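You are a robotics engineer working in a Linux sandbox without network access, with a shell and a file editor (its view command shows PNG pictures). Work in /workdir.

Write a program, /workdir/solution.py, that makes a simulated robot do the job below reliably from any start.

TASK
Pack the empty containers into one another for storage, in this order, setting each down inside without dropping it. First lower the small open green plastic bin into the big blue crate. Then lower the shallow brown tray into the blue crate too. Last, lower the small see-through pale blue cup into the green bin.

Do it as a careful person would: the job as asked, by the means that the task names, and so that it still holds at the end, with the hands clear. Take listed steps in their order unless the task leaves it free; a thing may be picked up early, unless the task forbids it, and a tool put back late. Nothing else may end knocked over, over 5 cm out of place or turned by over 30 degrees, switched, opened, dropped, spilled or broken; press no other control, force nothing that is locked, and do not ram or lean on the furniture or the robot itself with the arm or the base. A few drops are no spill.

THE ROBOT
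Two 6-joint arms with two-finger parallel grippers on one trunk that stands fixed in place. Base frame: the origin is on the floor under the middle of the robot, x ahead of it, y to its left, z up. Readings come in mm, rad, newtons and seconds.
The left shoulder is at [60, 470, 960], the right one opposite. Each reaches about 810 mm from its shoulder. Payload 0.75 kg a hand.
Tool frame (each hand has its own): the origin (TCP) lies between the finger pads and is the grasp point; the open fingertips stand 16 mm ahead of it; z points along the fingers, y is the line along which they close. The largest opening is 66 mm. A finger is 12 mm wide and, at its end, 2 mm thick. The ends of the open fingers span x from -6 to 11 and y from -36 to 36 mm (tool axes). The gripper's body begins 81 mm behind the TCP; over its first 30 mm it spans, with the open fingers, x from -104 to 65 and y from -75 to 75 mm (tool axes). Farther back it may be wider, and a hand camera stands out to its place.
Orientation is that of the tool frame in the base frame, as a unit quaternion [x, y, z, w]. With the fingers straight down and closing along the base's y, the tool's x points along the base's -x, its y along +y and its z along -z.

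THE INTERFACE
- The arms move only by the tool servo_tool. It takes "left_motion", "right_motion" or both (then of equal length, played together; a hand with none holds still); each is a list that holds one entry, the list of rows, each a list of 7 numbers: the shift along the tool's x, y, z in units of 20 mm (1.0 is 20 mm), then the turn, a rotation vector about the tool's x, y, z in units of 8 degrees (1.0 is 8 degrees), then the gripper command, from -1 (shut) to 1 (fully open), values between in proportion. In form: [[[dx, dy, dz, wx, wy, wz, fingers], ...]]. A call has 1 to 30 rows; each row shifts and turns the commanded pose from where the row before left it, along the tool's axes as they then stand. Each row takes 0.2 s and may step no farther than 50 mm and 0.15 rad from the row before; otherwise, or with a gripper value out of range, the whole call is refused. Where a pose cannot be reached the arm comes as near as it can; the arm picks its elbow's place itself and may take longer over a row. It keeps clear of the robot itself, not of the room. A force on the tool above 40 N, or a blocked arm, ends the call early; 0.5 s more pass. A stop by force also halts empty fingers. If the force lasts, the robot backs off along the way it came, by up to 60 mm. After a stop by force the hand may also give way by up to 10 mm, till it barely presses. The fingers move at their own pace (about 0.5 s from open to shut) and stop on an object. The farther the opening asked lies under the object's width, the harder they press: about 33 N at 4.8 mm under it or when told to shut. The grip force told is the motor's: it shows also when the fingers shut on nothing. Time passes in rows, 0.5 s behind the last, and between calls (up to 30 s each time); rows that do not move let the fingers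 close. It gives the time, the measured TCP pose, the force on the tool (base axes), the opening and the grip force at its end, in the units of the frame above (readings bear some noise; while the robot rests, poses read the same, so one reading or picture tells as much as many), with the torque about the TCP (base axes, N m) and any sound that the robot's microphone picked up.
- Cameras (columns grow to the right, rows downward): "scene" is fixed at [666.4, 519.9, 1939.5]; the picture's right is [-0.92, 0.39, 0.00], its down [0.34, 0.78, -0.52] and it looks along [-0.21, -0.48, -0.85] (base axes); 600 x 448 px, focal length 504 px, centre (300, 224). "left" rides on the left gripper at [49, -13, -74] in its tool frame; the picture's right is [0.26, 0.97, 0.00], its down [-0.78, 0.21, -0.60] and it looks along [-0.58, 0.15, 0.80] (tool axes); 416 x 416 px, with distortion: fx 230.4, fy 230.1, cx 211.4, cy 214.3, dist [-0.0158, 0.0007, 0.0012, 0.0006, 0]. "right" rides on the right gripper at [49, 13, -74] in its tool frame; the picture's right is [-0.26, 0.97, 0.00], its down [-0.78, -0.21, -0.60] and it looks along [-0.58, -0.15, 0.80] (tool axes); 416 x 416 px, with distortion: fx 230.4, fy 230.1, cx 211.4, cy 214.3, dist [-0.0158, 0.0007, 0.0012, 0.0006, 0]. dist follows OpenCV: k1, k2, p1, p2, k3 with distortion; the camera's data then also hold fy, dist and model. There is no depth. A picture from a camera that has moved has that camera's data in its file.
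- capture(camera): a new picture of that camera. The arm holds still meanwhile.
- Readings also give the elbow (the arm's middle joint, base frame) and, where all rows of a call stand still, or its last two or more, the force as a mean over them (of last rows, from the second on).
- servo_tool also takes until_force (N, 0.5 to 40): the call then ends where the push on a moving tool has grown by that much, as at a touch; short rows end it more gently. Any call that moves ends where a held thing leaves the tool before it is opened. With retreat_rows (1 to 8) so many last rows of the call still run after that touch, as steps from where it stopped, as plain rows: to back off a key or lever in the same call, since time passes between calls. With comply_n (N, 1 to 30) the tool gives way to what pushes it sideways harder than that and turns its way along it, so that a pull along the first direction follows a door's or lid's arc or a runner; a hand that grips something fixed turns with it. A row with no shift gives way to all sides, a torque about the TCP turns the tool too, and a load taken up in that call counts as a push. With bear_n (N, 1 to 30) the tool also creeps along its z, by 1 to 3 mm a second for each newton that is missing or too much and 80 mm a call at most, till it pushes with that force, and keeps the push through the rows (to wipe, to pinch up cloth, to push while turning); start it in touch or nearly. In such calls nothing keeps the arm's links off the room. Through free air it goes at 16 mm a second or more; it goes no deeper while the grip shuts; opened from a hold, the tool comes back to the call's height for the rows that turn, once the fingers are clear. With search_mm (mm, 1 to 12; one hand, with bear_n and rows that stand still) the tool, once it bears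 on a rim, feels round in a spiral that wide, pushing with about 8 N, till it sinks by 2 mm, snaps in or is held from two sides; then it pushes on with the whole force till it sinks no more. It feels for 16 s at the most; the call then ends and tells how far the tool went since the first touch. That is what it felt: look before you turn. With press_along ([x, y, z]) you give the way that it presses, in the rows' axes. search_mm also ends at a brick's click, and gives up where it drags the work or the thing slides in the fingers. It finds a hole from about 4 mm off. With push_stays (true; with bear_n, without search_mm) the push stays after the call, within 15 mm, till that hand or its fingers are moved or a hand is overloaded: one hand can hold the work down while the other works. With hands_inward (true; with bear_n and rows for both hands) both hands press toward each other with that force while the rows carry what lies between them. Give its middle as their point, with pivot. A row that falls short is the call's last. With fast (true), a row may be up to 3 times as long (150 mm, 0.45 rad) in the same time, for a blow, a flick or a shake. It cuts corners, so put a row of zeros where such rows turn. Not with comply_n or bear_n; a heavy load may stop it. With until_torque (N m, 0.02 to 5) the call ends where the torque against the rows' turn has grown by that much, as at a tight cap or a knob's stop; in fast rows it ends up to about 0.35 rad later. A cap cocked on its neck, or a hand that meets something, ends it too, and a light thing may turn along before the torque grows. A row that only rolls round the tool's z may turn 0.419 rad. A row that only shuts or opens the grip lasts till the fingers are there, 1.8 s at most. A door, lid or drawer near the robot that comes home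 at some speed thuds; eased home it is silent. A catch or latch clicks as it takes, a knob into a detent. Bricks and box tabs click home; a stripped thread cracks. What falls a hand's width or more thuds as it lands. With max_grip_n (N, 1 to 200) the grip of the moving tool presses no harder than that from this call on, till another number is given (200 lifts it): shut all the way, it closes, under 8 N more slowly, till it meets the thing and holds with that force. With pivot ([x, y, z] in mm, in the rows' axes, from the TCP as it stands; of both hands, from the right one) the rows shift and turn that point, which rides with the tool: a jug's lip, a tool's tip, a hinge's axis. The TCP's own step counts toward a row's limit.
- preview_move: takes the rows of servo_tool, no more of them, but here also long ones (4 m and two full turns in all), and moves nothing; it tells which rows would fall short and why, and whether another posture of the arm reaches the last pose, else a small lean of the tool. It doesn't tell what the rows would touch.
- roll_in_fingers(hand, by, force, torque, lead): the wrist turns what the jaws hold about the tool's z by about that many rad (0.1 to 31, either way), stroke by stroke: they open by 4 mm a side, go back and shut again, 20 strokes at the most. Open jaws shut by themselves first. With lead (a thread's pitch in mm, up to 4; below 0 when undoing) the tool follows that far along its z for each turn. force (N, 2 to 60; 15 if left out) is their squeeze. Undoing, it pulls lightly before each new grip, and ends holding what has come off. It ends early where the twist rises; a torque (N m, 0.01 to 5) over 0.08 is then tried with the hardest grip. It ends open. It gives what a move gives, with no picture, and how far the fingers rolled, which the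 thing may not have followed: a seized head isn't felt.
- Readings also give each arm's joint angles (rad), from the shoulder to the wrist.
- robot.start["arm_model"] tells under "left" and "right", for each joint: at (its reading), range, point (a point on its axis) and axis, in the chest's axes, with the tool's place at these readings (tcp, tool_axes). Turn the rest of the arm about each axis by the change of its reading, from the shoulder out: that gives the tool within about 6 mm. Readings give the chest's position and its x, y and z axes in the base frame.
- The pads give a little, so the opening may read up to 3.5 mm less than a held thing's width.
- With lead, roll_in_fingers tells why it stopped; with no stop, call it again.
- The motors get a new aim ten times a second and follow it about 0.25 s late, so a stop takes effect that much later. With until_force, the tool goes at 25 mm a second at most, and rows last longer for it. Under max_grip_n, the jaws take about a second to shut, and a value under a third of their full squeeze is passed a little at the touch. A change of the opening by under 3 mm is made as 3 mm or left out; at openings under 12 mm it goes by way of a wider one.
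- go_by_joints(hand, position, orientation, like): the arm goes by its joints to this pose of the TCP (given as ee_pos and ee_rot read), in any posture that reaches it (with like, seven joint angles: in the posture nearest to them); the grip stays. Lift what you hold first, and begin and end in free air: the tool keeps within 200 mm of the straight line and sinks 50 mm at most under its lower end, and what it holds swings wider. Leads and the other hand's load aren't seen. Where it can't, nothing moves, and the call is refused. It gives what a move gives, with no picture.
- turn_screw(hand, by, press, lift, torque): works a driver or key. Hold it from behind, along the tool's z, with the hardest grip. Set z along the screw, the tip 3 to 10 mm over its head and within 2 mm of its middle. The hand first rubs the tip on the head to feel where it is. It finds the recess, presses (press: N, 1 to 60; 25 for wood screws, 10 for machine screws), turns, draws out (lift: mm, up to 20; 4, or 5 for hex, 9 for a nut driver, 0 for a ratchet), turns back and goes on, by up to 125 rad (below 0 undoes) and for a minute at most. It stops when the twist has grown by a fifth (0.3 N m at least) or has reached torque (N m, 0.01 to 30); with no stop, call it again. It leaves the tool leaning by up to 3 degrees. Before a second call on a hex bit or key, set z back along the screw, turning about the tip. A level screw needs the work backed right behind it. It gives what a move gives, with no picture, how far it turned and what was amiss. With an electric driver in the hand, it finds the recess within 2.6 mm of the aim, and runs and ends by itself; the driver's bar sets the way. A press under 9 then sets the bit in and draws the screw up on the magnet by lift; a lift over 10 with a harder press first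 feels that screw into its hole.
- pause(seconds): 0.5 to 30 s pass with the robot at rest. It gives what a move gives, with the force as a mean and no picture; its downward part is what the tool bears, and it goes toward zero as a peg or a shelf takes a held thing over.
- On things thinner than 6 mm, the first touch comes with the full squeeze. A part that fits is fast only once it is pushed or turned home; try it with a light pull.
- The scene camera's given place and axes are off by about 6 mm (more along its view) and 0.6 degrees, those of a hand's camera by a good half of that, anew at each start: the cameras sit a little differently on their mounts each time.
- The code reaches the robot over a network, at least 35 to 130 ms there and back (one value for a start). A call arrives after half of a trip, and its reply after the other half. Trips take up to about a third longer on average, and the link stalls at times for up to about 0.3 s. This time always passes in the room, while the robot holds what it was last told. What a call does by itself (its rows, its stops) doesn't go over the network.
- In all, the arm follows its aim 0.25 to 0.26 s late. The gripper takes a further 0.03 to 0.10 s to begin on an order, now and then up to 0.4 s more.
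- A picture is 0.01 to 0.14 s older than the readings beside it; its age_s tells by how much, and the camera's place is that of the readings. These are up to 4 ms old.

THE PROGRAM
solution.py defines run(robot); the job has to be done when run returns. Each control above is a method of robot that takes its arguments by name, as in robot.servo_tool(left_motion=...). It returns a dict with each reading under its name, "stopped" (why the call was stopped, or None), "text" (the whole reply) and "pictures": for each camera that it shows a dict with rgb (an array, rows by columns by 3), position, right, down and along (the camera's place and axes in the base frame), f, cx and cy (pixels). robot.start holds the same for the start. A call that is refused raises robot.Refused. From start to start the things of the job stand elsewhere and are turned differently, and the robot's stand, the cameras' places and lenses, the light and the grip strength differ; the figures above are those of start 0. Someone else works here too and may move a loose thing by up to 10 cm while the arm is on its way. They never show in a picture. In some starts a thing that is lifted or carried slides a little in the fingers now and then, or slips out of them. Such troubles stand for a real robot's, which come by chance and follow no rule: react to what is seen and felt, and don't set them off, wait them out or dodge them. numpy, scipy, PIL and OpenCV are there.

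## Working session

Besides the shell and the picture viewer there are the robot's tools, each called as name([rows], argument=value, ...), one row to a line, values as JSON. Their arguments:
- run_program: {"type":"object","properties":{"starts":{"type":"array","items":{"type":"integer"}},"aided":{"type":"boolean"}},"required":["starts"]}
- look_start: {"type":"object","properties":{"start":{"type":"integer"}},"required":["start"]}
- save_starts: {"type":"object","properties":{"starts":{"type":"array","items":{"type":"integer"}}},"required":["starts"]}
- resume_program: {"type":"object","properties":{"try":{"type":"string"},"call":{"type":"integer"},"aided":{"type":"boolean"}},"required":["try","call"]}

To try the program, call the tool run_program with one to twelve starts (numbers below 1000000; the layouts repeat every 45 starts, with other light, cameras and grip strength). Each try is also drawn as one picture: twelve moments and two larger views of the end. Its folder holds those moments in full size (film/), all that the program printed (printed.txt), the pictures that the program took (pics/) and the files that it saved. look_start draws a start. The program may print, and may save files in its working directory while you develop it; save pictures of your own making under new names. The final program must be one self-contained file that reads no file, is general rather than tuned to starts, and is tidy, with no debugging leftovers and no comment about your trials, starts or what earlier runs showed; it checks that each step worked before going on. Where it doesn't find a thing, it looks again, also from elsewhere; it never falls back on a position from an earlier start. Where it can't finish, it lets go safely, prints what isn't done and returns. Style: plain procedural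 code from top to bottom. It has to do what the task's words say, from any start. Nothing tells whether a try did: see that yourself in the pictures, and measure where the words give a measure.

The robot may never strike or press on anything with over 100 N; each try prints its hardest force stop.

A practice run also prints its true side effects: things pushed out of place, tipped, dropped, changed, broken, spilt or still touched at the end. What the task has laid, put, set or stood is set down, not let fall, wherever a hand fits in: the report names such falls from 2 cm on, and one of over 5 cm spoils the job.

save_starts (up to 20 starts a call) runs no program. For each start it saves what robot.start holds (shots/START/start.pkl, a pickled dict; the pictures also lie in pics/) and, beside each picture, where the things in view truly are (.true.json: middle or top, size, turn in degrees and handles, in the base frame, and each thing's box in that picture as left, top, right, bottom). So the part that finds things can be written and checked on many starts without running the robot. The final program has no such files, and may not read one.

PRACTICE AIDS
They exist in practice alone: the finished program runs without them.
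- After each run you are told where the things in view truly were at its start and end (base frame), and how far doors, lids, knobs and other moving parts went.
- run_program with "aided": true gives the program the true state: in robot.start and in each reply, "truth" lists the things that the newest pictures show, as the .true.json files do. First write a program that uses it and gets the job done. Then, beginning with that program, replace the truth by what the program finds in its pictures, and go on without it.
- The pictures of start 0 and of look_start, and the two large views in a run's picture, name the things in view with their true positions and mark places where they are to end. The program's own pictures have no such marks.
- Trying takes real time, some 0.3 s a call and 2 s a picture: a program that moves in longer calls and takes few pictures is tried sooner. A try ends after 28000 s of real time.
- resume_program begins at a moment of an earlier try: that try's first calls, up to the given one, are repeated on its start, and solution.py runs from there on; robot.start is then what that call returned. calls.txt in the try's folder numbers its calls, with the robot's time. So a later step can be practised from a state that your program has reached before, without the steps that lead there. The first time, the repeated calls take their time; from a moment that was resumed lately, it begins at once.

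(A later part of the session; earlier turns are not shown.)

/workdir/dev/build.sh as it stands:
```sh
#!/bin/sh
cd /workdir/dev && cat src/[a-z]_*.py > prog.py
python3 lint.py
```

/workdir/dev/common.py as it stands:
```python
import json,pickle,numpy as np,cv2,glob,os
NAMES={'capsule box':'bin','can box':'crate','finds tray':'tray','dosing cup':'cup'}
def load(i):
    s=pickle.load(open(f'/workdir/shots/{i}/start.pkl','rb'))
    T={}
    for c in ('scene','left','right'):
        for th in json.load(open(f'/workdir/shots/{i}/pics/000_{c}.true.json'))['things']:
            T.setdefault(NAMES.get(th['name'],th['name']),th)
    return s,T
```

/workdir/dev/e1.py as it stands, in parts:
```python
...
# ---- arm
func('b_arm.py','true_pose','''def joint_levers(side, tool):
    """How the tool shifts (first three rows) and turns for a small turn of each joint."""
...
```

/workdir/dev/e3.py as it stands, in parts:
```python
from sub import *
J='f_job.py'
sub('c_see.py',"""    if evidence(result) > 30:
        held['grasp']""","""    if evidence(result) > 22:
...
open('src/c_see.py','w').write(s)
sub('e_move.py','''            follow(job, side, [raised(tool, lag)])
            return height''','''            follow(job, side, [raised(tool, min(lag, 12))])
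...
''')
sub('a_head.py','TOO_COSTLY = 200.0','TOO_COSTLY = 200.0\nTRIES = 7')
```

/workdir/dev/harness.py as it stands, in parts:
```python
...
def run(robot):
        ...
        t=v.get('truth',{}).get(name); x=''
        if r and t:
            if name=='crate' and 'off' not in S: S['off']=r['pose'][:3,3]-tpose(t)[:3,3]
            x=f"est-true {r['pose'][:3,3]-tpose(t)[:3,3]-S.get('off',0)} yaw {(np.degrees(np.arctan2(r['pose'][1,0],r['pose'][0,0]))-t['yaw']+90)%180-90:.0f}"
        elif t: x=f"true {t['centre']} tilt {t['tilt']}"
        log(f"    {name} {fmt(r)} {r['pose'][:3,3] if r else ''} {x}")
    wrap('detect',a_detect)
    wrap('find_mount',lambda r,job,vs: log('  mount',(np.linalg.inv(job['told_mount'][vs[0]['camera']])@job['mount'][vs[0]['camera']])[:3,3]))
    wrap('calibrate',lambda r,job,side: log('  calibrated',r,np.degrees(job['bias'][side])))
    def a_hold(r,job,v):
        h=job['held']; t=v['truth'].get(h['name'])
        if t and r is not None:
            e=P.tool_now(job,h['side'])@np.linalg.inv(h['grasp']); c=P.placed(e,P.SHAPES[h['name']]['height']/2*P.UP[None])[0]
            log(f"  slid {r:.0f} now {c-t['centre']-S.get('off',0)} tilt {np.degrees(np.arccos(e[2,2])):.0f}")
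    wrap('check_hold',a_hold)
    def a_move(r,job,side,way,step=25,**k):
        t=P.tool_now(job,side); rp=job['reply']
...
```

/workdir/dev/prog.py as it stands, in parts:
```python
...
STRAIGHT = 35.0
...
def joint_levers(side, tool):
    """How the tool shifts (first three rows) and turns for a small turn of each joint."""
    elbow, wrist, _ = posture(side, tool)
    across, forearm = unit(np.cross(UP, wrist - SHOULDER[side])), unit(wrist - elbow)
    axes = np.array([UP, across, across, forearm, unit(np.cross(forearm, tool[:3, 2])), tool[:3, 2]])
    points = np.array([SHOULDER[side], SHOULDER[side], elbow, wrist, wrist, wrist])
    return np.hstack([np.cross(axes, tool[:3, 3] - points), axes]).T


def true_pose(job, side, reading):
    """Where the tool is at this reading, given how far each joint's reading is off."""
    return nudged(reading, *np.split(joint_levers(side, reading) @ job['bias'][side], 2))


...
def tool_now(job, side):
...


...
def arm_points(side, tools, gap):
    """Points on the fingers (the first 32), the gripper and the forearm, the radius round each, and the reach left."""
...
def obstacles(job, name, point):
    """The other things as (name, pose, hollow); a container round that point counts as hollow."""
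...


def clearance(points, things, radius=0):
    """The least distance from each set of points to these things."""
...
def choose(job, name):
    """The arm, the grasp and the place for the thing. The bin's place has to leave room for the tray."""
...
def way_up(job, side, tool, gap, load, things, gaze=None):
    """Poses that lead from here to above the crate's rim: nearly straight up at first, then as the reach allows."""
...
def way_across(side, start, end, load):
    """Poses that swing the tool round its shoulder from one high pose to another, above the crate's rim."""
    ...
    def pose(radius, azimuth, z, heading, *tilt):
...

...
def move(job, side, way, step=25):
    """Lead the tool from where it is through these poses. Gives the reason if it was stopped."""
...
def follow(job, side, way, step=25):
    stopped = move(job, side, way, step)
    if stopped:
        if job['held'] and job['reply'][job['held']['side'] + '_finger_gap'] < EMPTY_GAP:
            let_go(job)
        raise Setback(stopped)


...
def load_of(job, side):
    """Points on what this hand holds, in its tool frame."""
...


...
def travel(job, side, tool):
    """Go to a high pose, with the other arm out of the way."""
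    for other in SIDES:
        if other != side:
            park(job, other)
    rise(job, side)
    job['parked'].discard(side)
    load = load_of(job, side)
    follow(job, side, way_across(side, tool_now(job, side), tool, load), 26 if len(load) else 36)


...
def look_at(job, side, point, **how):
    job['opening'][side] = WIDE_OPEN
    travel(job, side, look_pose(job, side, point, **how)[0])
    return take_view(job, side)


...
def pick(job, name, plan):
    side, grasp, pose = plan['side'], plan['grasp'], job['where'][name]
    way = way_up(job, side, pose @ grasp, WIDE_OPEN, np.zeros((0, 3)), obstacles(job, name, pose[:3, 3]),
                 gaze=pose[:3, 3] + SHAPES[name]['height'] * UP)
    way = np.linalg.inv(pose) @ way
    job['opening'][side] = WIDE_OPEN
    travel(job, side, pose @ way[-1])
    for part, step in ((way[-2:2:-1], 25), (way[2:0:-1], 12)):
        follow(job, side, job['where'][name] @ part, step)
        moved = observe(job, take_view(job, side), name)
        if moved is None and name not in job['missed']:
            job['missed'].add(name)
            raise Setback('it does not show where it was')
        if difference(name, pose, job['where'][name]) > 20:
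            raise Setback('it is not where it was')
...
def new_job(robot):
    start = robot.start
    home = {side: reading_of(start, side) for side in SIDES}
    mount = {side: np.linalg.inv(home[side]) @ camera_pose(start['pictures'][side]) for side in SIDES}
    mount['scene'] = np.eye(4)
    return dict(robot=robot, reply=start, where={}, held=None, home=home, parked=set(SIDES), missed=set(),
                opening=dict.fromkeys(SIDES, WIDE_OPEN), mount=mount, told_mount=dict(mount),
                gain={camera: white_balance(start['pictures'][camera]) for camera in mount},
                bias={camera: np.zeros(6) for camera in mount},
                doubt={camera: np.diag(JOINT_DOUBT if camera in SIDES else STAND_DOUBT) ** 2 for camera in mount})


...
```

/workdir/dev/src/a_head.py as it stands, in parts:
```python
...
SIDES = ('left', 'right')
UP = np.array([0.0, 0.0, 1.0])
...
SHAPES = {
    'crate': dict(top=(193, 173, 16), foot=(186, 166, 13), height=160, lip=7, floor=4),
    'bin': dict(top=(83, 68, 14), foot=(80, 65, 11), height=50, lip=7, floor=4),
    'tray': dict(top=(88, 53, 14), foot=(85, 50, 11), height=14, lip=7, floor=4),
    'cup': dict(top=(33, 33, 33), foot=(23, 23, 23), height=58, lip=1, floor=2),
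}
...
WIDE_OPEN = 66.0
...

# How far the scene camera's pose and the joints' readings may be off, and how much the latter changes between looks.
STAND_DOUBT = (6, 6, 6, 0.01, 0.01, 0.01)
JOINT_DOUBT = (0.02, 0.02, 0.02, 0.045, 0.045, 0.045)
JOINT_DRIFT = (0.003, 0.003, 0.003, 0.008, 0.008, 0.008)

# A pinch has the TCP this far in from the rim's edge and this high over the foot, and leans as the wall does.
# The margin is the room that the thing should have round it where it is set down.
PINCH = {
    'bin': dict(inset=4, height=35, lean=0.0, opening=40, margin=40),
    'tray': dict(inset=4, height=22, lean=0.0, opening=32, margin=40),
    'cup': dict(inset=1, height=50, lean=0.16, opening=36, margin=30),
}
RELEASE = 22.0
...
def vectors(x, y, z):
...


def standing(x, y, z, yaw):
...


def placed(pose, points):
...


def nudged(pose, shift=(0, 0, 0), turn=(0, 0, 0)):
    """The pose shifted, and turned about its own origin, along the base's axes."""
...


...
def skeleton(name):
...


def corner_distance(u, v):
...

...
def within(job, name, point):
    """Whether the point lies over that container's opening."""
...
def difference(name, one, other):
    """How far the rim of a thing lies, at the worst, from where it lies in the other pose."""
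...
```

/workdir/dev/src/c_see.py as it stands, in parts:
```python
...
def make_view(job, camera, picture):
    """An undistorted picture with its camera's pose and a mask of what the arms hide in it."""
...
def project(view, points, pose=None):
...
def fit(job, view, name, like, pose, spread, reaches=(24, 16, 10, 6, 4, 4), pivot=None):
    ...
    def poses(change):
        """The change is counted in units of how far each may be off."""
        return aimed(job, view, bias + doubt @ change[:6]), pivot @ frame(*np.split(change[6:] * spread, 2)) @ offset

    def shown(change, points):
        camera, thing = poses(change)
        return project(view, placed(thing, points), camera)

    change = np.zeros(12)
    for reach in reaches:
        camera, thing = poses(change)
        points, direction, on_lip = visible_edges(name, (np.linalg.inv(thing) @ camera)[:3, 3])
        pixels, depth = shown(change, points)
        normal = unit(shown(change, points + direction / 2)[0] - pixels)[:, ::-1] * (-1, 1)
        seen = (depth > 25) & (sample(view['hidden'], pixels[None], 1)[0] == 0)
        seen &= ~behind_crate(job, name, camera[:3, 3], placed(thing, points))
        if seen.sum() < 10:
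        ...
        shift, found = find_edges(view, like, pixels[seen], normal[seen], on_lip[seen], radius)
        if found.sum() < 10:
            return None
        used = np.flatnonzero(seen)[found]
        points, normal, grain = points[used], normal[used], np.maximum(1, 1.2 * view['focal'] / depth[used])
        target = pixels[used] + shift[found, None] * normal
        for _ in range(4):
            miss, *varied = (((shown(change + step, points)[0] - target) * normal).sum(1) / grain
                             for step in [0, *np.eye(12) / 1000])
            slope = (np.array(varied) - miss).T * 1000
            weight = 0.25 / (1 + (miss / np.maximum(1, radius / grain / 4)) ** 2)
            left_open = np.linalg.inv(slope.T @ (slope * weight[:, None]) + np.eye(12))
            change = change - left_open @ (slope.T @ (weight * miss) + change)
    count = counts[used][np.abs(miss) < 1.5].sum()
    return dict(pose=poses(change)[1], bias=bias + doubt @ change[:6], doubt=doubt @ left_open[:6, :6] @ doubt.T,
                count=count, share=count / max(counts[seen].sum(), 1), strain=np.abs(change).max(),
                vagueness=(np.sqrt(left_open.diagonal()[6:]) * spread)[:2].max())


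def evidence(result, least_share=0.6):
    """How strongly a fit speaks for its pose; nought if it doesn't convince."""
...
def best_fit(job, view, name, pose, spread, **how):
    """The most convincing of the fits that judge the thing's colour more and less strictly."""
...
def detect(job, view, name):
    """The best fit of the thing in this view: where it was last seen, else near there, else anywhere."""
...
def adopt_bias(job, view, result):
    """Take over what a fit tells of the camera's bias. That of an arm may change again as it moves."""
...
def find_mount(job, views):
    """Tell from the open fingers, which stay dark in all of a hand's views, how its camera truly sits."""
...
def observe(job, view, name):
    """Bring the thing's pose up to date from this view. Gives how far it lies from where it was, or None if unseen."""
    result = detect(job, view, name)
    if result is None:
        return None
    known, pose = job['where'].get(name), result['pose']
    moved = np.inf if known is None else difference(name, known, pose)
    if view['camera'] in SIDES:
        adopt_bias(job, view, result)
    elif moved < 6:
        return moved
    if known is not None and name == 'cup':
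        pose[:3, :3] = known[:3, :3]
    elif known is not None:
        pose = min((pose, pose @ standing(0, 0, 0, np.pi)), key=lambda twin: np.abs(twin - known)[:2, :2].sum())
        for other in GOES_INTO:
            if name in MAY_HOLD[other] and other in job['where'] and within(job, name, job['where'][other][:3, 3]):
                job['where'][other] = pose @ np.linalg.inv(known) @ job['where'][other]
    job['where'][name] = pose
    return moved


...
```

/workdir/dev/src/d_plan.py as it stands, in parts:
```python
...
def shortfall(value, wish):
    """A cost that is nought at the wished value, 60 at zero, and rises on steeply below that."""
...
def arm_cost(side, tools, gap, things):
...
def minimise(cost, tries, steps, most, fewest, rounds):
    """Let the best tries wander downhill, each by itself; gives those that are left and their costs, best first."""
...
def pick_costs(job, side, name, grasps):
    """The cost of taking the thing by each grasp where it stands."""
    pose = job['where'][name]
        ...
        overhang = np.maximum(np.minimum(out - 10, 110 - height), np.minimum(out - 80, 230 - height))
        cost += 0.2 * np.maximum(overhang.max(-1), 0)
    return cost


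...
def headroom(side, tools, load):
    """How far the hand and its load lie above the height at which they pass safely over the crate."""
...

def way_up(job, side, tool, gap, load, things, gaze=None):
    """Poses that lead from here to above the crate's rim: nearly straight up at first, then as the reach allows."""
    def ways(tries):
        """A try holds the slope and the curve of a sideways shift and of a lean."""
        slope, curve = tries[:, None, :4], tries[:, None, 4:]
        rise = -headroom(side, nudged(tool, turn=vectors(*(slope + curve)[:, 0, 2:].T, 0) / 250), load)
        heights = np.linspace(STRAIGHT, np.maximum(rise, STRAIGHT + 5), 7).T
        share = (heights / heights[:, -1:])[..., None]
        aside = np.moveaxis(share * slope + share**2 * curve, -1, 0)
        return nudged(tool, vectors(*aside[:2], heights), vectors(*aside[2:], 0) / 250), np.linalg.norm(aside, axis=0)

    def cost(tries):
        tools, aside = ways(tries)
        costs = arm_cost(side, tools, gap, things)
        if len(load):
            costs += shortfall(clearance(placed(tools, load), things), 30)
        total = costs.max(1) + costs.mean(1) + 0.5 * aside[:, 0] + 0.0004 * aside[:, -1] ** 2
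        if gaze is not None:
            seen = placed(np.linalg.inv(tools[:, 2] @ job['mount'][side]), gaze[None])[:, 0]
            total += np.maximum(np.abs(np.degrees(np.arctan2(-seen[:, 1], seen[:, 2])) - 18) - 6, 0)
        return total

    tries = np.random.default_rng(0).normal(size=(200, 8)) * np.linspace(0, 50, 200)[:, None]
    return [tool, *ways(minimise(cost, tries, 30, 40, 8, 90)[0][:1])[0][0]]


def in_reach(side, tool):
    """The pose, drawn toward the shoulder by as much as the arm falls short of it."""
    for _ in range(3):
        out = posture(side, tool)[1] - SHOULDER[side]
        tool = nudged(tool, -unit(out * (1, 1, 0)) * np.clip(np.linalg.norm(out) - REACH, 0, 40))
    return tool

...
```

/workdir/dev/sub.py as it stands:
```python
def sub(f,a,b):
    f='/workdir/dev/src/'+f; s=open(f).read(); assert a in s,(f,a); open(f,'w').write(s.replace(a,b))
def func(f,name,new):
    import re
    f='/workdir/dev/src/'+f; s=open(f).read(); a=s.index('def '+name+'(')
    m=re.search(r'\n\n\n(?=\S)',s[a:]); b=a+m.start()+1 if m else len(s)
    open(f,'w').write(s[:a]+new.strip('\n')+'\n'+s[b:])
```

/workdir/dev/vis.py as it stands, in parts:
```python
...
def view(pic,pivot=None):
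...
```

```bash
cd /workdir/dev; cat > t21.py <<'E'
import sys,types,numpy as np,prog as P
from common import *
from multiprocessing import Pool
def tpose(t): return P.standing(*t['centre'][:2],t['foot_top_z'][0],np.radians(t['yaw']))
def one(st):
    s,T=load(st); job=P.new_job(types.SimpleNamespace(start=s))
    for k in (45,90):
        try:
            for n,t in load(st+k)[1].items(): T.setdefault(n,t)
        except FileNotFoundError: pass
    if not all(n in T for n in P.SHAPES): return f'{st} missing'
    job['where']={n:tpose(T[n]) for n in P.SHAPES}; line=f'{st:2d}'
    obs=[]
    if 'scouring sponge' in T: c=T['scouring sponge']['centre']; obs+=[(c[0]-3,c[1]-3,55,965),(c[0],c[1],48,1005),(c[0]+54,c[1]-96,20,1008)]
    if 'air freshener' in T: c=T['air freshener']['centre']; obs+=[(c[0],c[1],33,1085),(c[0]+125,c[1]+70,85,1100)]
    for n in P.GOES_INTO:
        o=P.choose(job,n); side=o['side']; pose=job['where'][n]; tool=pose@o['grasp']
        way=np.array(P.way_up(job,side,tool,66,np.zeros((0,3)),P.obstacles(job,n,pose[:3,3]),gaze=pose[:3,3]+P.SHAPES[n]['height']*P.UP))
        def clr(pts,rad=0): return min([(P.corner_distance(np.hypot(pts[...,0]-x,pts[...,1]-y)-r,pts[...,2]-z)-rad).min() for x,y,r,z in obs]+[99])
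        a=min(clr(*P.arm_points(side,way[:1],P.PINCH[n]['opening'])[:2]),clr(*P.arm_points(side,way[1:],66)[:2]))
        job['held']=dict(name=n,side=side,grasp=o['grasp']); job['where'].pop(n); ld=P.load_of(job,side)
        up=np.array(P.way_up(job,side,tool,0,ld,[(m,p,False) for m,p in job['where'].items()]))
        b0=clr(P.placed(up[:1],ld)); b=min(clr(P.placed(up,ld)),clr(*P.arm_points(side,up,0)[:2]))
        th=P.obstacles(job,n,o['goal'][:3,3]); pts,rad,sl=P.arm_points(side,o['goal']@o['grasp'],22)
        line+=f" | {n[0]}{side[0]} c{o['cost']:3.0f} {P.clearance(pts,th,rad):2.0f}/{P.clearance(P.placed(o['goal'],P.skeleton(n)),th):2.0f} clut {a:3.0f} {b0:3.0f} {b:3.0f}"
        job['held']=None; job['where'][n]=o['goal']
    return line
if __name__=='__main__':
    for l in Pool(2).imap(one,[int(x) for x in sys.argv[1:]] or range(35)): print(l)
E
time python3 t21.py | tee o2.txt
```

```text
 0 | br c  5 27/30 clut  99  99  99 | tl c 10 20/31 clut  99  99  99 | cr c 10 25/26 clut  99  99  99
 1 | br c  5 25/29 clut  99  99  99 | tl c  5 26/39 clut  99  51  49 | cr c  6 27/26 clut  99  99  99
 2 | br c 56  5/18 clut  99  99  99 | tl c  5 28/29 clut  97  -7  -7 | cr c 19 16/27 clut  99  99  99
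 3 | br c  2 39/38 clut  99  99  99 | tl c  8 28/34 clut  85  34  34 | cr c  6 26/26 clut  99  99  99
 4 | br c 52  7/21 clut  99  99  99 | tl c 11 20/24 clut  90  52  52 | cr c 20 16/26 clut  99  99  99
 5 | br c  2 33/38 clut  99  99  99 | tl c  6 31/35 clut -19   5  -8 | cr c  6 30/27 clut  99  99  99
 6 | br c  5 26/44 clut  99  99  99 | tl c  6 31/34 clut  -3   7  -3 | cr c 12 23/23 clut  99  99  99
 7 | br c  8 26/31 clut  99  99  99 | tl c  1 34/34 clut  99  99  99 | cr c 17 19/21 clut  99  99  99
 8 | br c  7 34/29 clut  99  99  99 | tl c 11 21/26 clut  99  52  52 | cr c  3 33/29 clut  99  99  99
 9 | br c  4 28/34 clut  99  99  99 | tl c  2 29/32 clut  82  43  43 | cr c  7 28/27 clut  90  99  92
10 | br c  1 40/36 clut  99  99  99 | tl c  6 40/42 clut  15  34  15 | cr c  1 34/29 clut  99  99  99
11 | br c  7 32/32 clut  99  99  99 | tl c  1 34/34 clut  99  33  33 | cr c 12 23/22 clut  99  99  99
12 | br c  5 29/34 clut  99  99  99 | tl c  2 30/31 clut  99  99  99 | cr c 14 22/20 clut  99  99  99
13 | br c  3 32/35 clut  99  99  99 | tl c  3 31/36 clut  62   7   5 | cr c  6 29/26 clut  99  99  99
14 | br c 24 16/27 clut  99  99  99 | tl c  3 33/28 clut  99  40  40 | cr c 15 19/28 clut  99  99  99
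15 | br c  2 37/33 clut  99  99  99 | tl c  3 31/34 clut  98  39  39 | cr c  1 33/28 clut  99  99  99
16 | br c  4 29/40 clut  99  99  99 | tl c 13 21/34 clut  99  99  99 | cr c  2 31/28 clut  99  99  99
17 | br c  4 29/36 clut  99  99  99 | tl c  4 32/35 clut  72  14  14 | cr c  7 26/27 clut  99  99  99
18 | br c 43  7/22 clut  99  99  99 | tl c  2 31/30 clut  99   8   3 | cr c 21 15/29 clut  99  99  99
19 | br c  2 42/35 clut  99  99  99 | tl c  2 32/34 clut  99  86  86 | cr c  1 30/25 clut  99  99  99
20 | br c 10 27/33 clut  99  99  99 | tl c  5 30/28 clut  88  12  12 | cr c 18 17/22 clut  99  99  99
21 | br c  5 28/28 clut  99  99  99 | tl c  5 27/30 clut  99  25  25 | cr c 10 24/21 clut  99  99  99
22 | br c  4 27/35 clut  99  99  99 | tl c  2 32/36 clut  50  15  15 | cr c  6 28/25 clut  99  99  99
23 | br c  0 62/35 clut  99  99  99 | tr c 87 32/37 clut  99  99  99 | cr c  1 35/29 clut  99  99  99
24 | br c  2 34/32 clut  99  99  99 | tl c  3 28/30 clut  99  21  19 | cr c  9 25/24 clut  99  99  99
25 | br c  2 33/40 clut  99  99  99 | tl c  4 35/38 clut  96  -3  -3 | cr c  7 28/26 clut  99  99  99
26 | br c  3 30/48 clut  99  99  99 | tl c  0 33/36 clut  99  29  29 | cr c  7 28/27 clut  99  99  99
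27 | br c  7 28/36 clut  99  99  99 | tl c  1 35/40 clut  99  34  34 | cr c  8 26/26 clut  99  99  99
28 | br c 14 21/29 clut  99  99  99 | tl c  4 29/28 clut  99   2   2 | cr c 10 25/25 clut  99  99  99
29 | br c  3 30/36 clut  99  99  99 | tl c  0 36/46 clut  99  42  42 | cr c 12 27/27 clut  99  99  99
30 | br c 13 28/35 clut  99  99  99 | tl c  4 26/28 clut  79  42  42 | cr c  9 25/25 clut  99  99  99
31 | br c  4 37/41 clut  99  99  99 | tl c 14 20/31 clut  99  54  54 | cr c 12 25/26 clut  99  99  99
32 | br c  3 32/34 clut  99  99  99 | tl c  4 25/35 clut  99   2   2 | cr c  6 30/26 clut  99  99  99
33 | br c  1 31/43 clut  99  99  99 | tl c 10 20/29 clut  99  26  26 | cr c  4 30/29 clut  99  99  99
34 | br c  2 38/32 clut  99  99  99 | tl c  3 31/35 clut  99  71  71 | cr c  4 29/29 clut  99  99  99
real	2m2.783s
user	3m47.535s
sys	0m5.527s
```

```bash
cd /workdir/dev; python3 - <<'E'
from sub import *
sub('d_plan.py',"cost += 0.2 * np.maximum(overhang.max(-1), 0)","cost += 0.6 * np.maximum(overhang.max(-1), 0)")
func('d_plan.py','way_up','''
def way_up(job, side, tool, gap, load, things, gaze=None):
    """Poses that lead from here to above the crate's rim: nearly straight up at first, then as the reach allows.

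    A load on the worktop is drawn a little toward the robot, away from what may stand behind it.
    """
    draw = (-16 if len(load) and not within(job, 'crate', tool[:3, 3]) else 0, 0, 0, 0)

    def ways(tries):
        """A try holds the slope and the curve of a sideways shift and of a lean."""
        slope, curve = tries[:, None, :4], tries[:, None, 4:]
        rise = -headroom(side, nudged(tool, turn=vectors(*(slope + curve)[:, 0, 2:].T, 0) / 250), load)
        heights = np.linspace(STRAIGHT, np.maximum(rise, STRAIGHT + 5), 7).T
        share = (heights / heights[:, -1:])[..., None]
        aside = share * slope + share**2 * curve
        x, y, *lean = np.moveaxis(aside + draw, -1, 0)
        return nudged(tool, vectors(x, y, heights), vectors(*lean, 0) / 250), np.linalg.norm(aside, axis=-1)

    def cost(tries):
        tools, aside = ways(tries)
        costs = arm_cost(side, tools, gap, things)
        if len(load):
            costs += shortfall(clearance(placed(tools, load), things), 30)
        total = costs.max(1) + costs.mean(1) + 0.5 * aside[:, 0] + 0.0004 * aside[:, -1] ** 2
        if gaze is not None:
            seen = placed(np.linalg.inv(tools[:, 2] @ job['mount'][side]), gaze[None])[:, 0]
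            total += np.maximum(np.abs(np.degrees(np.arctan2(-seen[:, 1], seen[:, 2])) - 18) - 6, 0)
        return total

    tries = np.random.default_rng(0).normal(size=(200, 8)) * np.linspace(0, 50, 200)[:, None]
    return [tool, *ways(minimise(cost, tries, 30, 40, 8, 90)[0][:1])[0][0]]
''')
E
./build.sh; sed -i 's/b=min(clr(P.placed(up,ld)),clr(\*P.arm_points(side,up,0)\[:2\]))/b=min(clr(P.placed(up[1:],ld)),clr(*P.arm_points(side,up,0)[:2])); line+=f" cr{P.clearance(P.placed(up[:1],ld),[(\\"crate\\",job[\\"where\\"][\\"crate\\"],False)])[0]:3.0f}>{P.clearance(P.placed(up[1:],ld),[(\\"crate\\",job[\\"where\\"][\\"crate\\"],False)]).min():3.0f}" if 0 else ""/' t21.py; python3 - <<'E'
import re
s=open('/workdir/dev/t21.py').read()
s=re.sub(r'; line\+=f" cr.*\n','\n        C=[("crate",job["where"]["crate"],False)]; cc=P.clearance(P.placed(up,ld),C)\n',s)
s=s.replace('clut {a:3.0f} {b0:3.0f} {b:3.0f}"','{cc[0]:2.0f}>{cc[1:].min():2.0f}"+(f" clut {a:3.0f} {b0:3.0f} {b:3.0f}" if n=="tray" or min(a,b)<60 else "")')
open('/workdir/dev/t21.py','w').write(s)
E
python3 t21.py | tee o1.txt
```

```text
 0 | br c  6 30/29 17>22 | tl c  9 21/31 137>138 clut  99  99  99 | cr c 18 21/26 135>134
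 1 | br c  4 30/31 158>158 | tl c  5 26/38 16>22 clut  99  51  64 | cr c 12 27/26 165>165
 2 | br c 53  5/24 126>124 | tl c  8 26/24 72>73 clut  97  -7   9 | cr c 26 16/27 74>73
 3 | br c  3 33/37 115>116 | tl c  8 23/29 62>60 clut  67  34  50 | cr c 10 28/28 75>77
 4 | br c 43 13/19 141>142 | tl c 19 25/14 66>67 clut  88  52  68 | cr c 41 12/18 59>58
 5 | br c  2 32/43 85>85 | tl c 16 22/25  0>23 clut  67   5  17 | cr c 10 28/26 99>98
 6 | br c 14 17/33 72>72 | tl c  7 26/29 40>40 clut  90   7  23 | cr c 15 25/25 59>59
 7 | br c  6 29/32 47>47 | tl c  1 32/33 81>81 clut  99  99  99 | cr c 25 20/22 36>35
 8 | br c  5 28/29 52>55 | tl c 12 20/25 46>46 clut  99  52  67 | cr c  7 33/29 78>78
 9 | br c  5 26/38 133>133 | tl c  4 26/29 41>41 clut  82  43  59 | cr c 11 28/27 180>179
10 | br c  4 36/26 152>154 | tl c  8 30/29 28>26 clut  99  34  50 | cr c  2 30/29 136>137
11 | br c  8 24/32 24>24 | tl c  2 33/29 52>52 clut  99  33  49 | cr c 13 29/27 67>67
12 | br c  6 29/32 88>89 | tl c  1 31/33 63>62 clut  99  99  99 | cr c 19 19/22 113>114
13 | br c  2 31/34 115>116 | tl c  3 33/36 17>22 clut  65   7  19 | cr c  8 28/29 200>200
14 | br c 39 15/31 125>123 | tl c  3 30/29 113>114 clut  99  40  56 | cr c 20 20/28 93>92
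15 | br c  2 34/29 47>50 | tl c  5 30/31 59>56 clut  99  39  54 | cr c  2 34/29 90>87
16 | br c  5 30/32 19>22 | tl c 22 21/32 106>107 clut  99  99  99 | cr c  3 31/28 147>144
17 | br c  3 28/37 130>131 | tl c 10 27/30 13>22 clut  72  14  32 | cr c 12 27/25 183>183
18 | br c 43  7/28 74>75 | tl c  2 33/30 14>22 clut  99   8  18 | cr c 25 16/28 176>175
19 | br c  2 35/33 49>49 | tl c  2 35/33 40>40 clut  99  86  99 | cr c  9 25/24 149>148
20 | br c 14 19/31 118>117 | tl c  5 29/32 42>43 clut  93  12  27 | cr c 28 15/21 200>200
21 | br c  4 28/29 43>43 | tl c  5 27/29 40>40 clut  99  25  41 | cr c 15 23/24 199>199
22 | br c  4 30/38 43>43 | tl c  2 31/34 25>25 clut  50  15  31 | cr c 11 27/28 113>113
23 | br c  0 63/34 139>141 | tr c 96 32/35 52>60 clut  99  99  99 | cr c  4 31/27 120>119
24 | br c  3 30/30 151>151 | tl c  4 29/31 17>23 clut  99  21  34 | cr c 13 22/26 64>64
25 | br c  3 29/36 59>65 | tl c  4 29/32 33>33 clut  91  -3  13 | cr c 11 28/27 132>132
26 | br c  3 29/42 116>116 | tl c  0 35/38 31>31 clut  99  29  45 | cr c 13 28/27 66>66
27 | br c  9 26/31 129>130 | tl c  1 35/45 81>81 clut  99  34  50 | cr c 12 26/27 114>115
28 | br c 15 22/28 101>101 | tl c  4 27/29 47>47 clut  99   2  17 | cr c 15 23/27 142>143
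29 | br c  3 31/38 64>64 | tl c  0 35/43 80>80 clut  99  42  58 | cr c 22 22/24 17>22
30 | br c 11 21/28 46>45 | tl c  6 24/30 65>66 clut  80  42  58 | cr c 16 22/27 104>103
31 | br c  8 37/23 149>149 | tl c 14 17/29 56>57 clut  95  54  70 | cr c 16 25/25 43>41
32 | br c  4 37/26 78>76 | tl c  5 27/29 80>82 clut  99   2  18 | cr c  2 34/30 200>200
33 | br c  2 33/35 59>62 | tl c 10 19/32 85>86 clut  99  26  42 | cr c  7 28/29 180>175
34 | br c  1 31/33 162>164 | tl c  3 32/37  4>21 clut  99  71  86 | cr c  5 29/29 146>148
```

```bash
cd /workdir/dev; python3 - <<'E'
from sub import *
sub('d_plan.py',"cost += 0.6 * np.maximum(overhang.max(-1), 0)","cost += PINCH[name]['caution'] * np.maximum(overhang.max(-1), 0)")
sub('a_head.py',"""# The margin is the room that the thing should have round it where it is set down.
PINCH = {
    'bin': dict(inset=4, height=35, lean=0.0, opening=40, margin=40),
    'tray': dict(inset=4, height=22, lean=0.0, opening=32, margin=40),
    'cup': dict(inset=1, height=50, lean=0.16, opening=36, margin=30),
}""","""# The margin is the room that the thing should have round it where it is set down. The caution weighs how far the
# hand overhangs it at the pick: the lower the hand comes, the sooner it meets other things.
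PINCH = {
    'bin': dict(inset=4, height=35, lean=0.0, opening=40, margin=40, caution=0.2),
    'tray': dict(inset=4, height=22, lean=0.0, opening=32, margin=40, caution=0.6),
    'cup': dict(inset=1, height=50, lean=0.16, opening=36, margin=30, caution=0.2),
}""")
# open wide only once the hand is up; slow down after a stop
sub('e_move.py',"""    load = load_of(job, side)
    follow(job, side, way_across(side, tool_now(job, side), tool, load), 26 if len(load) else 36)""","""    load = load_of(job, side)
    job['opening'][side] = 0 if len(load) else WIDE_OPEN
    follow(job, side, way_across(side, tool_now(job, side), tool, load), 26 if len(load) else 36)""")
sub('e_move.py','"""Go to a high pose, with the other arm out of the way."""','"""Go to a high pose, with the other arm out of the way; an empty hand opens wide to clear its camera\'s view."""')
sub('f_job.py',"    job['opening'][side] = WIDE_OPEN\n    travel(job, side, look_pose","    travel(job, side, look_pose")
sub('f_job.py',"    job['opening'][side] = WIDE_OPEN\n    travel(job, side, pose @ way[-1])","    travel(job, side, pose @ way[-1])")
sub('e_move.py',"""    stopped = move(job, side, way, step)
    if stopped:
""","""    \"\"\"Move at the job's pace, which slackens after each stop.\"\"\"
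    stopped = move(job, side, way, step * job['pace'])
    if stopped:
        job['pace'] = max(0.7 * job['pace'], 0.4)
""")
sub('f_job.py',"opening=dict.fromkeys(SIDES, WIDE_OPEN), mount=mount,","opening=dict.fromkeys(SIDES, WIDE_OPEN), pace=1.0, mount=mount,")
E
./build.sh; grep -n "bias\|doubt\|levers" prog.py
```

```text
204:def joint_levers(side, tool):
215:    return nudged(reading, *np.split(joint_levers(side, reading) @ job['bias'][side], 2))
221:        reading = nudged(tool, *np.split(-joint_levers(side, reading) @ job['bias'][side], 2))
284:def aimed(job, view, bias):
286:    return nudged(view['told'], *np.split(view['levers'] @ bias, 2)) @ job['mount'][view['camera']]
301:                told=told, levers=joint_levers(camera, told) if camera in SIDES else np.eye(6))
302:    view['pose'] = aimed(job, view, job['bias'][camera])
448:    """Refine the camera's bias and the thing's pose till the outline lies on the picture's edges.
452:    bias, doubt = job['bias'][view['camera']], np.linalg.cholesky(job['doubt'][view['camera']] + 1e-12 * np.eye(6))
458:        return aimed(job, view, bias + doubt @ change[:6]), pivot @ frame(*np.split(change[6:] * spread, 2)) @ offset
490:    return dict(pose=poses(change)[1], bias=bias + doubt @ change[:6], doubt=doubt @ left_open[:6, :6] @ doubt.T,
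536:def adopt_bias(job, view, result):
537:    """Take over what a fit tells of the camera's bias. That of an arm may change again as it moves."""
539:    job['bias'][camera] = result['bias']
540:    job['doubt'][camera] = result['doubt'] + np.diag(JOINT_DRIFT) ** 2 if camera in SIDES else np.zeros((6, 6))
541:    view['pose'] = aimed(job, view, result['bias'])
548:    camera = aimed(job, view, job['bias'][side])
549:    result = fit(dict(job, doubt={side: np.zeros((6, 6))}), view, 'fingers', -np.log(view['image'].max(-1) + 10),
563:        adopt_bias(job, view, result)
935:        adopt_bias(job, view, result)
958:                adopt_bias(job, view, result)
1088:                bias={camera: np.zeros(6) for camera in mount},
1089:                doubt={camera: np.diag(JOINT_DOUBT if camera in SIDES else STAND_DOUBT) ** 2 for camera in mount})
```

```bash
cd /workdir/dev; cp prog.py prog_old.py; python3 - <<'E'
from sub import *
sub('a_head.py',"""# How far the scene camera's pose and the joints' readings may be off, and how much the latter changes between looks.
STAND_DOUBT = (6, 6, 6, 0.01, 0.01, 0.01)
JOINT_DOUBT = (0.02, 0.02, 0.02, 0.045, 0.045, 0.045)
JOINT_DRIFT = (0.003, 0.003, 0.003, 0.008, 0.008, 0.008)
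""","""# A bias is a shift along x, y and z, then turns: of the scene camera about these axes, or of an arm's six joints.
# The doubt is how large it may be, the drift how much it changes between looks.
SCENE_DOUBT = (6, 6, 6, 0.01, 0.01, 0.01, 0, 0, 0)
ARM_DOUBT = (9, 9, 2, 0.02, 0.02, 0.02, 0.045, 0.045, 0.045)
ARM_DRIFT = (0, 0, 0, 0.003, 0.003, 0.003, 0.008, 0.008, 0.008)
""")
sub('b_arm.py','''"""How the tool shifts (first three rows) and turns for a small turn of each joint."""''','''"""How the tool shifts (first three rows) and turns with each part of an arm's bias."""''')
sub('b_arm.py',"return np.hstack([np.cross(axes, tool[:3, 3] - points), axes]).T","return np.vstack([np.eye(3, 6), np.hstack([np.cross(axes, tool[:3, 3] - points), axes])]).T")
sub('b_arm.py',"Where the tool is at this reading, given how far each joint's reading is off.","Where the tool is at this reading, given its arm's bias.")
sub('c_see.py',"if camera in SIDES else np.eye(6))","if camera in SIDES else np.eye(6, 9))")
sub('c_see.py',"1e-12 * np.eye(6))","1e-12 * np.eye(9))")
sub('c_see.py',"doubt @ change[:6]","doubt @ change[:9]")
sub('c_see.py',"change[6:] * spread","change[9:] * spread")
sub('c_see.py',"np.zeros(12)","np.zeros(15)")
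sub('c_see.py',"np.eye(12)","np.eye(15)")
sub('c_see.py',"left_open[:6, :6]","left_open[:9, :9]")
sub('c_see.py',"left_open.diagonal()[6:]","left_open.diagonal()[9:]")
sub('c_see.py',"np.diag(JOINT_DRIFT) ** 2 if camera in SIDES else np.zeros((6, 6))","np.diag(ARM_DRIFT) ** 2 if camera in SIDES else np.zeros((9, 9))")
sub('c_see.py',"doubt={side: np.zeros((6, 6))}","doubt={side: np.zeros((9, 9))}")
sub('f_job.py',"bias={camera: np.zeros(6)","bias={camera: np.zeros(9)")
sub('f_job.py',"np.diag(JOINT_DOUBT if camera in SIDES else STAND_DOUBT)","np.diag(ARM_DOUBT if camera in SIDES else SCENE_DOUBT)")
E
./build.sh; cat > rp.py <<'E'
# replay logged views with the present estimator: errors of hand-seen things (in the crate) and of held things
import sys,os,glob,pickle,types,importlib,numpy as np,cv2
P=importlib.import_module(os.environ.get('MOD','prog'))
if 'SH' in os.environ: P.ARM_DOUBT=(float(os.environ['SH']),)*2+P.ARM_DOUBT[2:]
np.set_printoptions(precision=1,suppress=True,linewidth=200)
def tpose(t): return P.standing(*t['centre'][:2],t['foot_top_z'][0],np.radians(t['yaw']))
def replay(run):
    Vs=pickle.load(open(f'/workdir/runs/{run}/views.pkl','rb')); st=run.split('start')[1]
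    s=pickle.load(open(f'/workdir/shots/{st}/start.pkl','rb'))
    job=P.new_job(types.SimpleNamespace(start=s)); cal={d:[] for d in P.SIDES}; E=dict(out=[],inside=[],held=[],miss=[]); off=0
    for k,V in enumerate(Vs):
        old=V['job']; job['reply']=old['reply']; cam=V['cam']; v=P.make_view(job,cam,V['pic'])
        job['held']=old['held'] and dict(old['held'])
        for n in P.GOES_INTO:
            if n not in old['where']: job['where'].pop(n,None)
            elif k and (n not in job['where'] or P.difference(n,old['where'][n],job['where'][n])>100): job['where'][n]=old['where'][n]
        if k==0:
            r=P.detect(job,v,'crate'); P.adopt_bias(job,v,r); job['where']['crate']=r['pose']; off=r['pose'][:3,3]-tpose(V['truth']['crate'])[:3,3]
        if cam!='scene' and len(cal[cam])<2:
            cal[cam].append(v)
            if len(cal[cam])==2:
                P.find_mount(job,[P.make_view(job,cam,s['pictures'][cam])]+cal[cam])
                for w in cal[cam]:
                    r=P.best_fit(job,w,'crate',job['where']['crate'],(1,1,1,.002,.002,.002),reaches=(50,32,20,12,8,5,4))
                    if P.evidence(r,.4)>16: P.adopt_bias(job,w,r)
                    else: E['miss'].append(f'cal{k}')
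            continue
        if job['held']:
            h=job['held']; t=V['truth'].get(h['name'])
            if t and cam!='scene': E['held'].append(np.linalg.norm((P.placed(P.tool_now(job,h['side'])@np.linalg.inv(h['grasp']),P.SHAPES[h['name']]['height']/2*P.UP[None])[0]-t['centre']-off)[:2]))
            continue
        if cam=='scene': continue
        sc=lambda n: (lambda px,d: np.linalg.norm(px[0]-(208,130))+1e4*(d[0]<0)+d[0])(*P.project(v,np.array([V['truth'][n]['centre']],float)))
        for n in sorted([n for n in P.GOES_INTO if n in V['truth']],key=sc)[:1]:
            if P.observe(job,v,n) is None: E['miss'].append(f'{n}{k}'); continue
            p=job['where'][n][:3,3]; E['inside' if P.within(job,'crate',p) else 'out'].append(np.linalg.norm((p-tpose(V['truth'][n])[:3,3]-off)[:2]))
    return E,off
if __name__=='__main__':
    from multiprocessing import Pool
    runs=[os.path.basename(d) for p in sys.argv[1:] for d in sorted(glob.glob(f'/workdir/runs/{p}*'))]
    R=Pool(2).map(replay,runs)
    if 'V' in os.environ:
        for run,(E,off) in zip(runs,R): print(run,off,'out',np.max(E['out']).round(),'in',np.round(E['inside']),'held',np.round(E['held'][:4]),E['miss'])
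    for k in ('out','inside','held'):
        X=np.hstack([E[k][:4] if k=='held' else E[k] for E,_ in R]); print(k,len(X),np.sqrt((X**2).mean()).round(1),np.percentile(X,[50,90,100]))
E
time (MOD=prog_old python3 rp.py 012 018; V=1 python3 rp.py 012 018)
```

```text
out 191 6.4 [ 4.8  9.9 19.2]
inside 48 5.4 [ 3.4  9.4 13.8]
held 50 7.0 [ 4.6 10.8 19.7]
012_start10 [ 3.4 -8.7 -2.6] out 6.0 in [3. 5. 2.] held [5. 8. 4.] ['bin4', 'bin5']
012_start14 [ 7.   1.6 -1.5] out 4.0 in [3. 2. 1.] held [7. 6. 7.] []
012_start18 [-4.6  6.7 -2. ] out 4.0 in [2. 1. 3.] held [5. 6. 0.] []
012_start23 [ 7.   2.7 -2.6] out 8.0 in [2. 6. 5.] held [7. 3. 9.] ['tray4', 'tray5']
012_start26 [-10.5   6.8  -1.5] out 7.0 in [1. 2. 1.] held [1. 6. 6.] []
012_start3 [-6.4 -6.9 -2. ] out 5.0 in [5. 4. 3.] held [2. 1. 5.] []
012_start30 [ 8.9  6.  -2. ] out 6.0 in [7. 1. 9.] held [4. 4. 1.] []
012_start4 [12.  -4.2 -2.8] out 6.0 in [5. 3. 5.] held [5. 2. 2.] []
018_start118 [ 1.6 -1.8 -2.9] out 3.0 in [6. 1. 6.] held [5. 2. 1.] []
018_start122 [ 4.9  2.9 -1.6] out 7.0 in [4. 5. 5.] held [2. 8. 4.] []
018_start22 [-0.7  2.2 -2.3] out 2.0 in [2. 2. 4.] held [4. 1. 2.] []
018_start50 [ 1.8 -2.6 -2.6] out 8.0 in [2. 3. 1.] held [1. 4. 6.] []
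018_start52 [-9.5  3.2 -2.2] out 6.0 in [3. 6. 2.] held [1. 7. 6.] ['bin10']
018_start63 [ 6.4  3.8 -2.7] out 4.0 in [3. 1. 3.] held [2. 2. 3.] []
018_start68 [-15.1  -9.4  -2. ] out 10.0 in [9. 6. 8.] held [11.  5. 13. 13.] []
018_start78 [-4.9  3.9 -1.9] out 3.0 in [2. 2. 2.] held [1. 4. 6. 5.] []
out 190 3.7 [ 2.5  5.8 10. ]
inside 48 4.2 [2.8 6.4 9.4]
held 50 5.3 [ 4.3  7.9 12.8]
real	1m5.378s
user	1m59.953s
sys	0m7.899s
```

```bash
cd /workdir/dev; SH=15 python3 rp.py 012 018; python3 - <<'E'
from sub import *
sub('c_see.py',"""    elif moved < 6:
        return moved
""","""    elif moved < (6 if name == 'crate' else 25):
        return 0
""")
sub('c_see.py','''"""Bring the thing's pose up to date from this view. Gives how far it lies from where it was, or None if unseen."""''','''"""Bring the thing's pose up to date from this view. Gives how far it has moved, or None if it is unseen.

    The scene camera is far off, so small differences in its pictures don't count.
    """''')
E
./build.sh; sed -i "s/np.degrees(job\['bias'\]\[side\])/job['bias'][side][:3],np.degrees(job['bias'][side][3:])/" harness.py
```

```text
out 190 3.7 [ 2.5  5.9 11.1]
inside 48 3.6 [2.7 5.6 9.1]
held 50 4.8 [4.  6.9 9.8]
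```

```bash
cd /workdir/dev; python3 -c "
from sub import *
sub('a_head.py','ARM_DOUBT = (9, 9, 2,','ARM_DOUBT = (14, 14, 2,')"; ./build.sh; cat ../solution.py
```

```text
import sys
sys.path.insert(0, '/workdir/dev')
from harness import run
```

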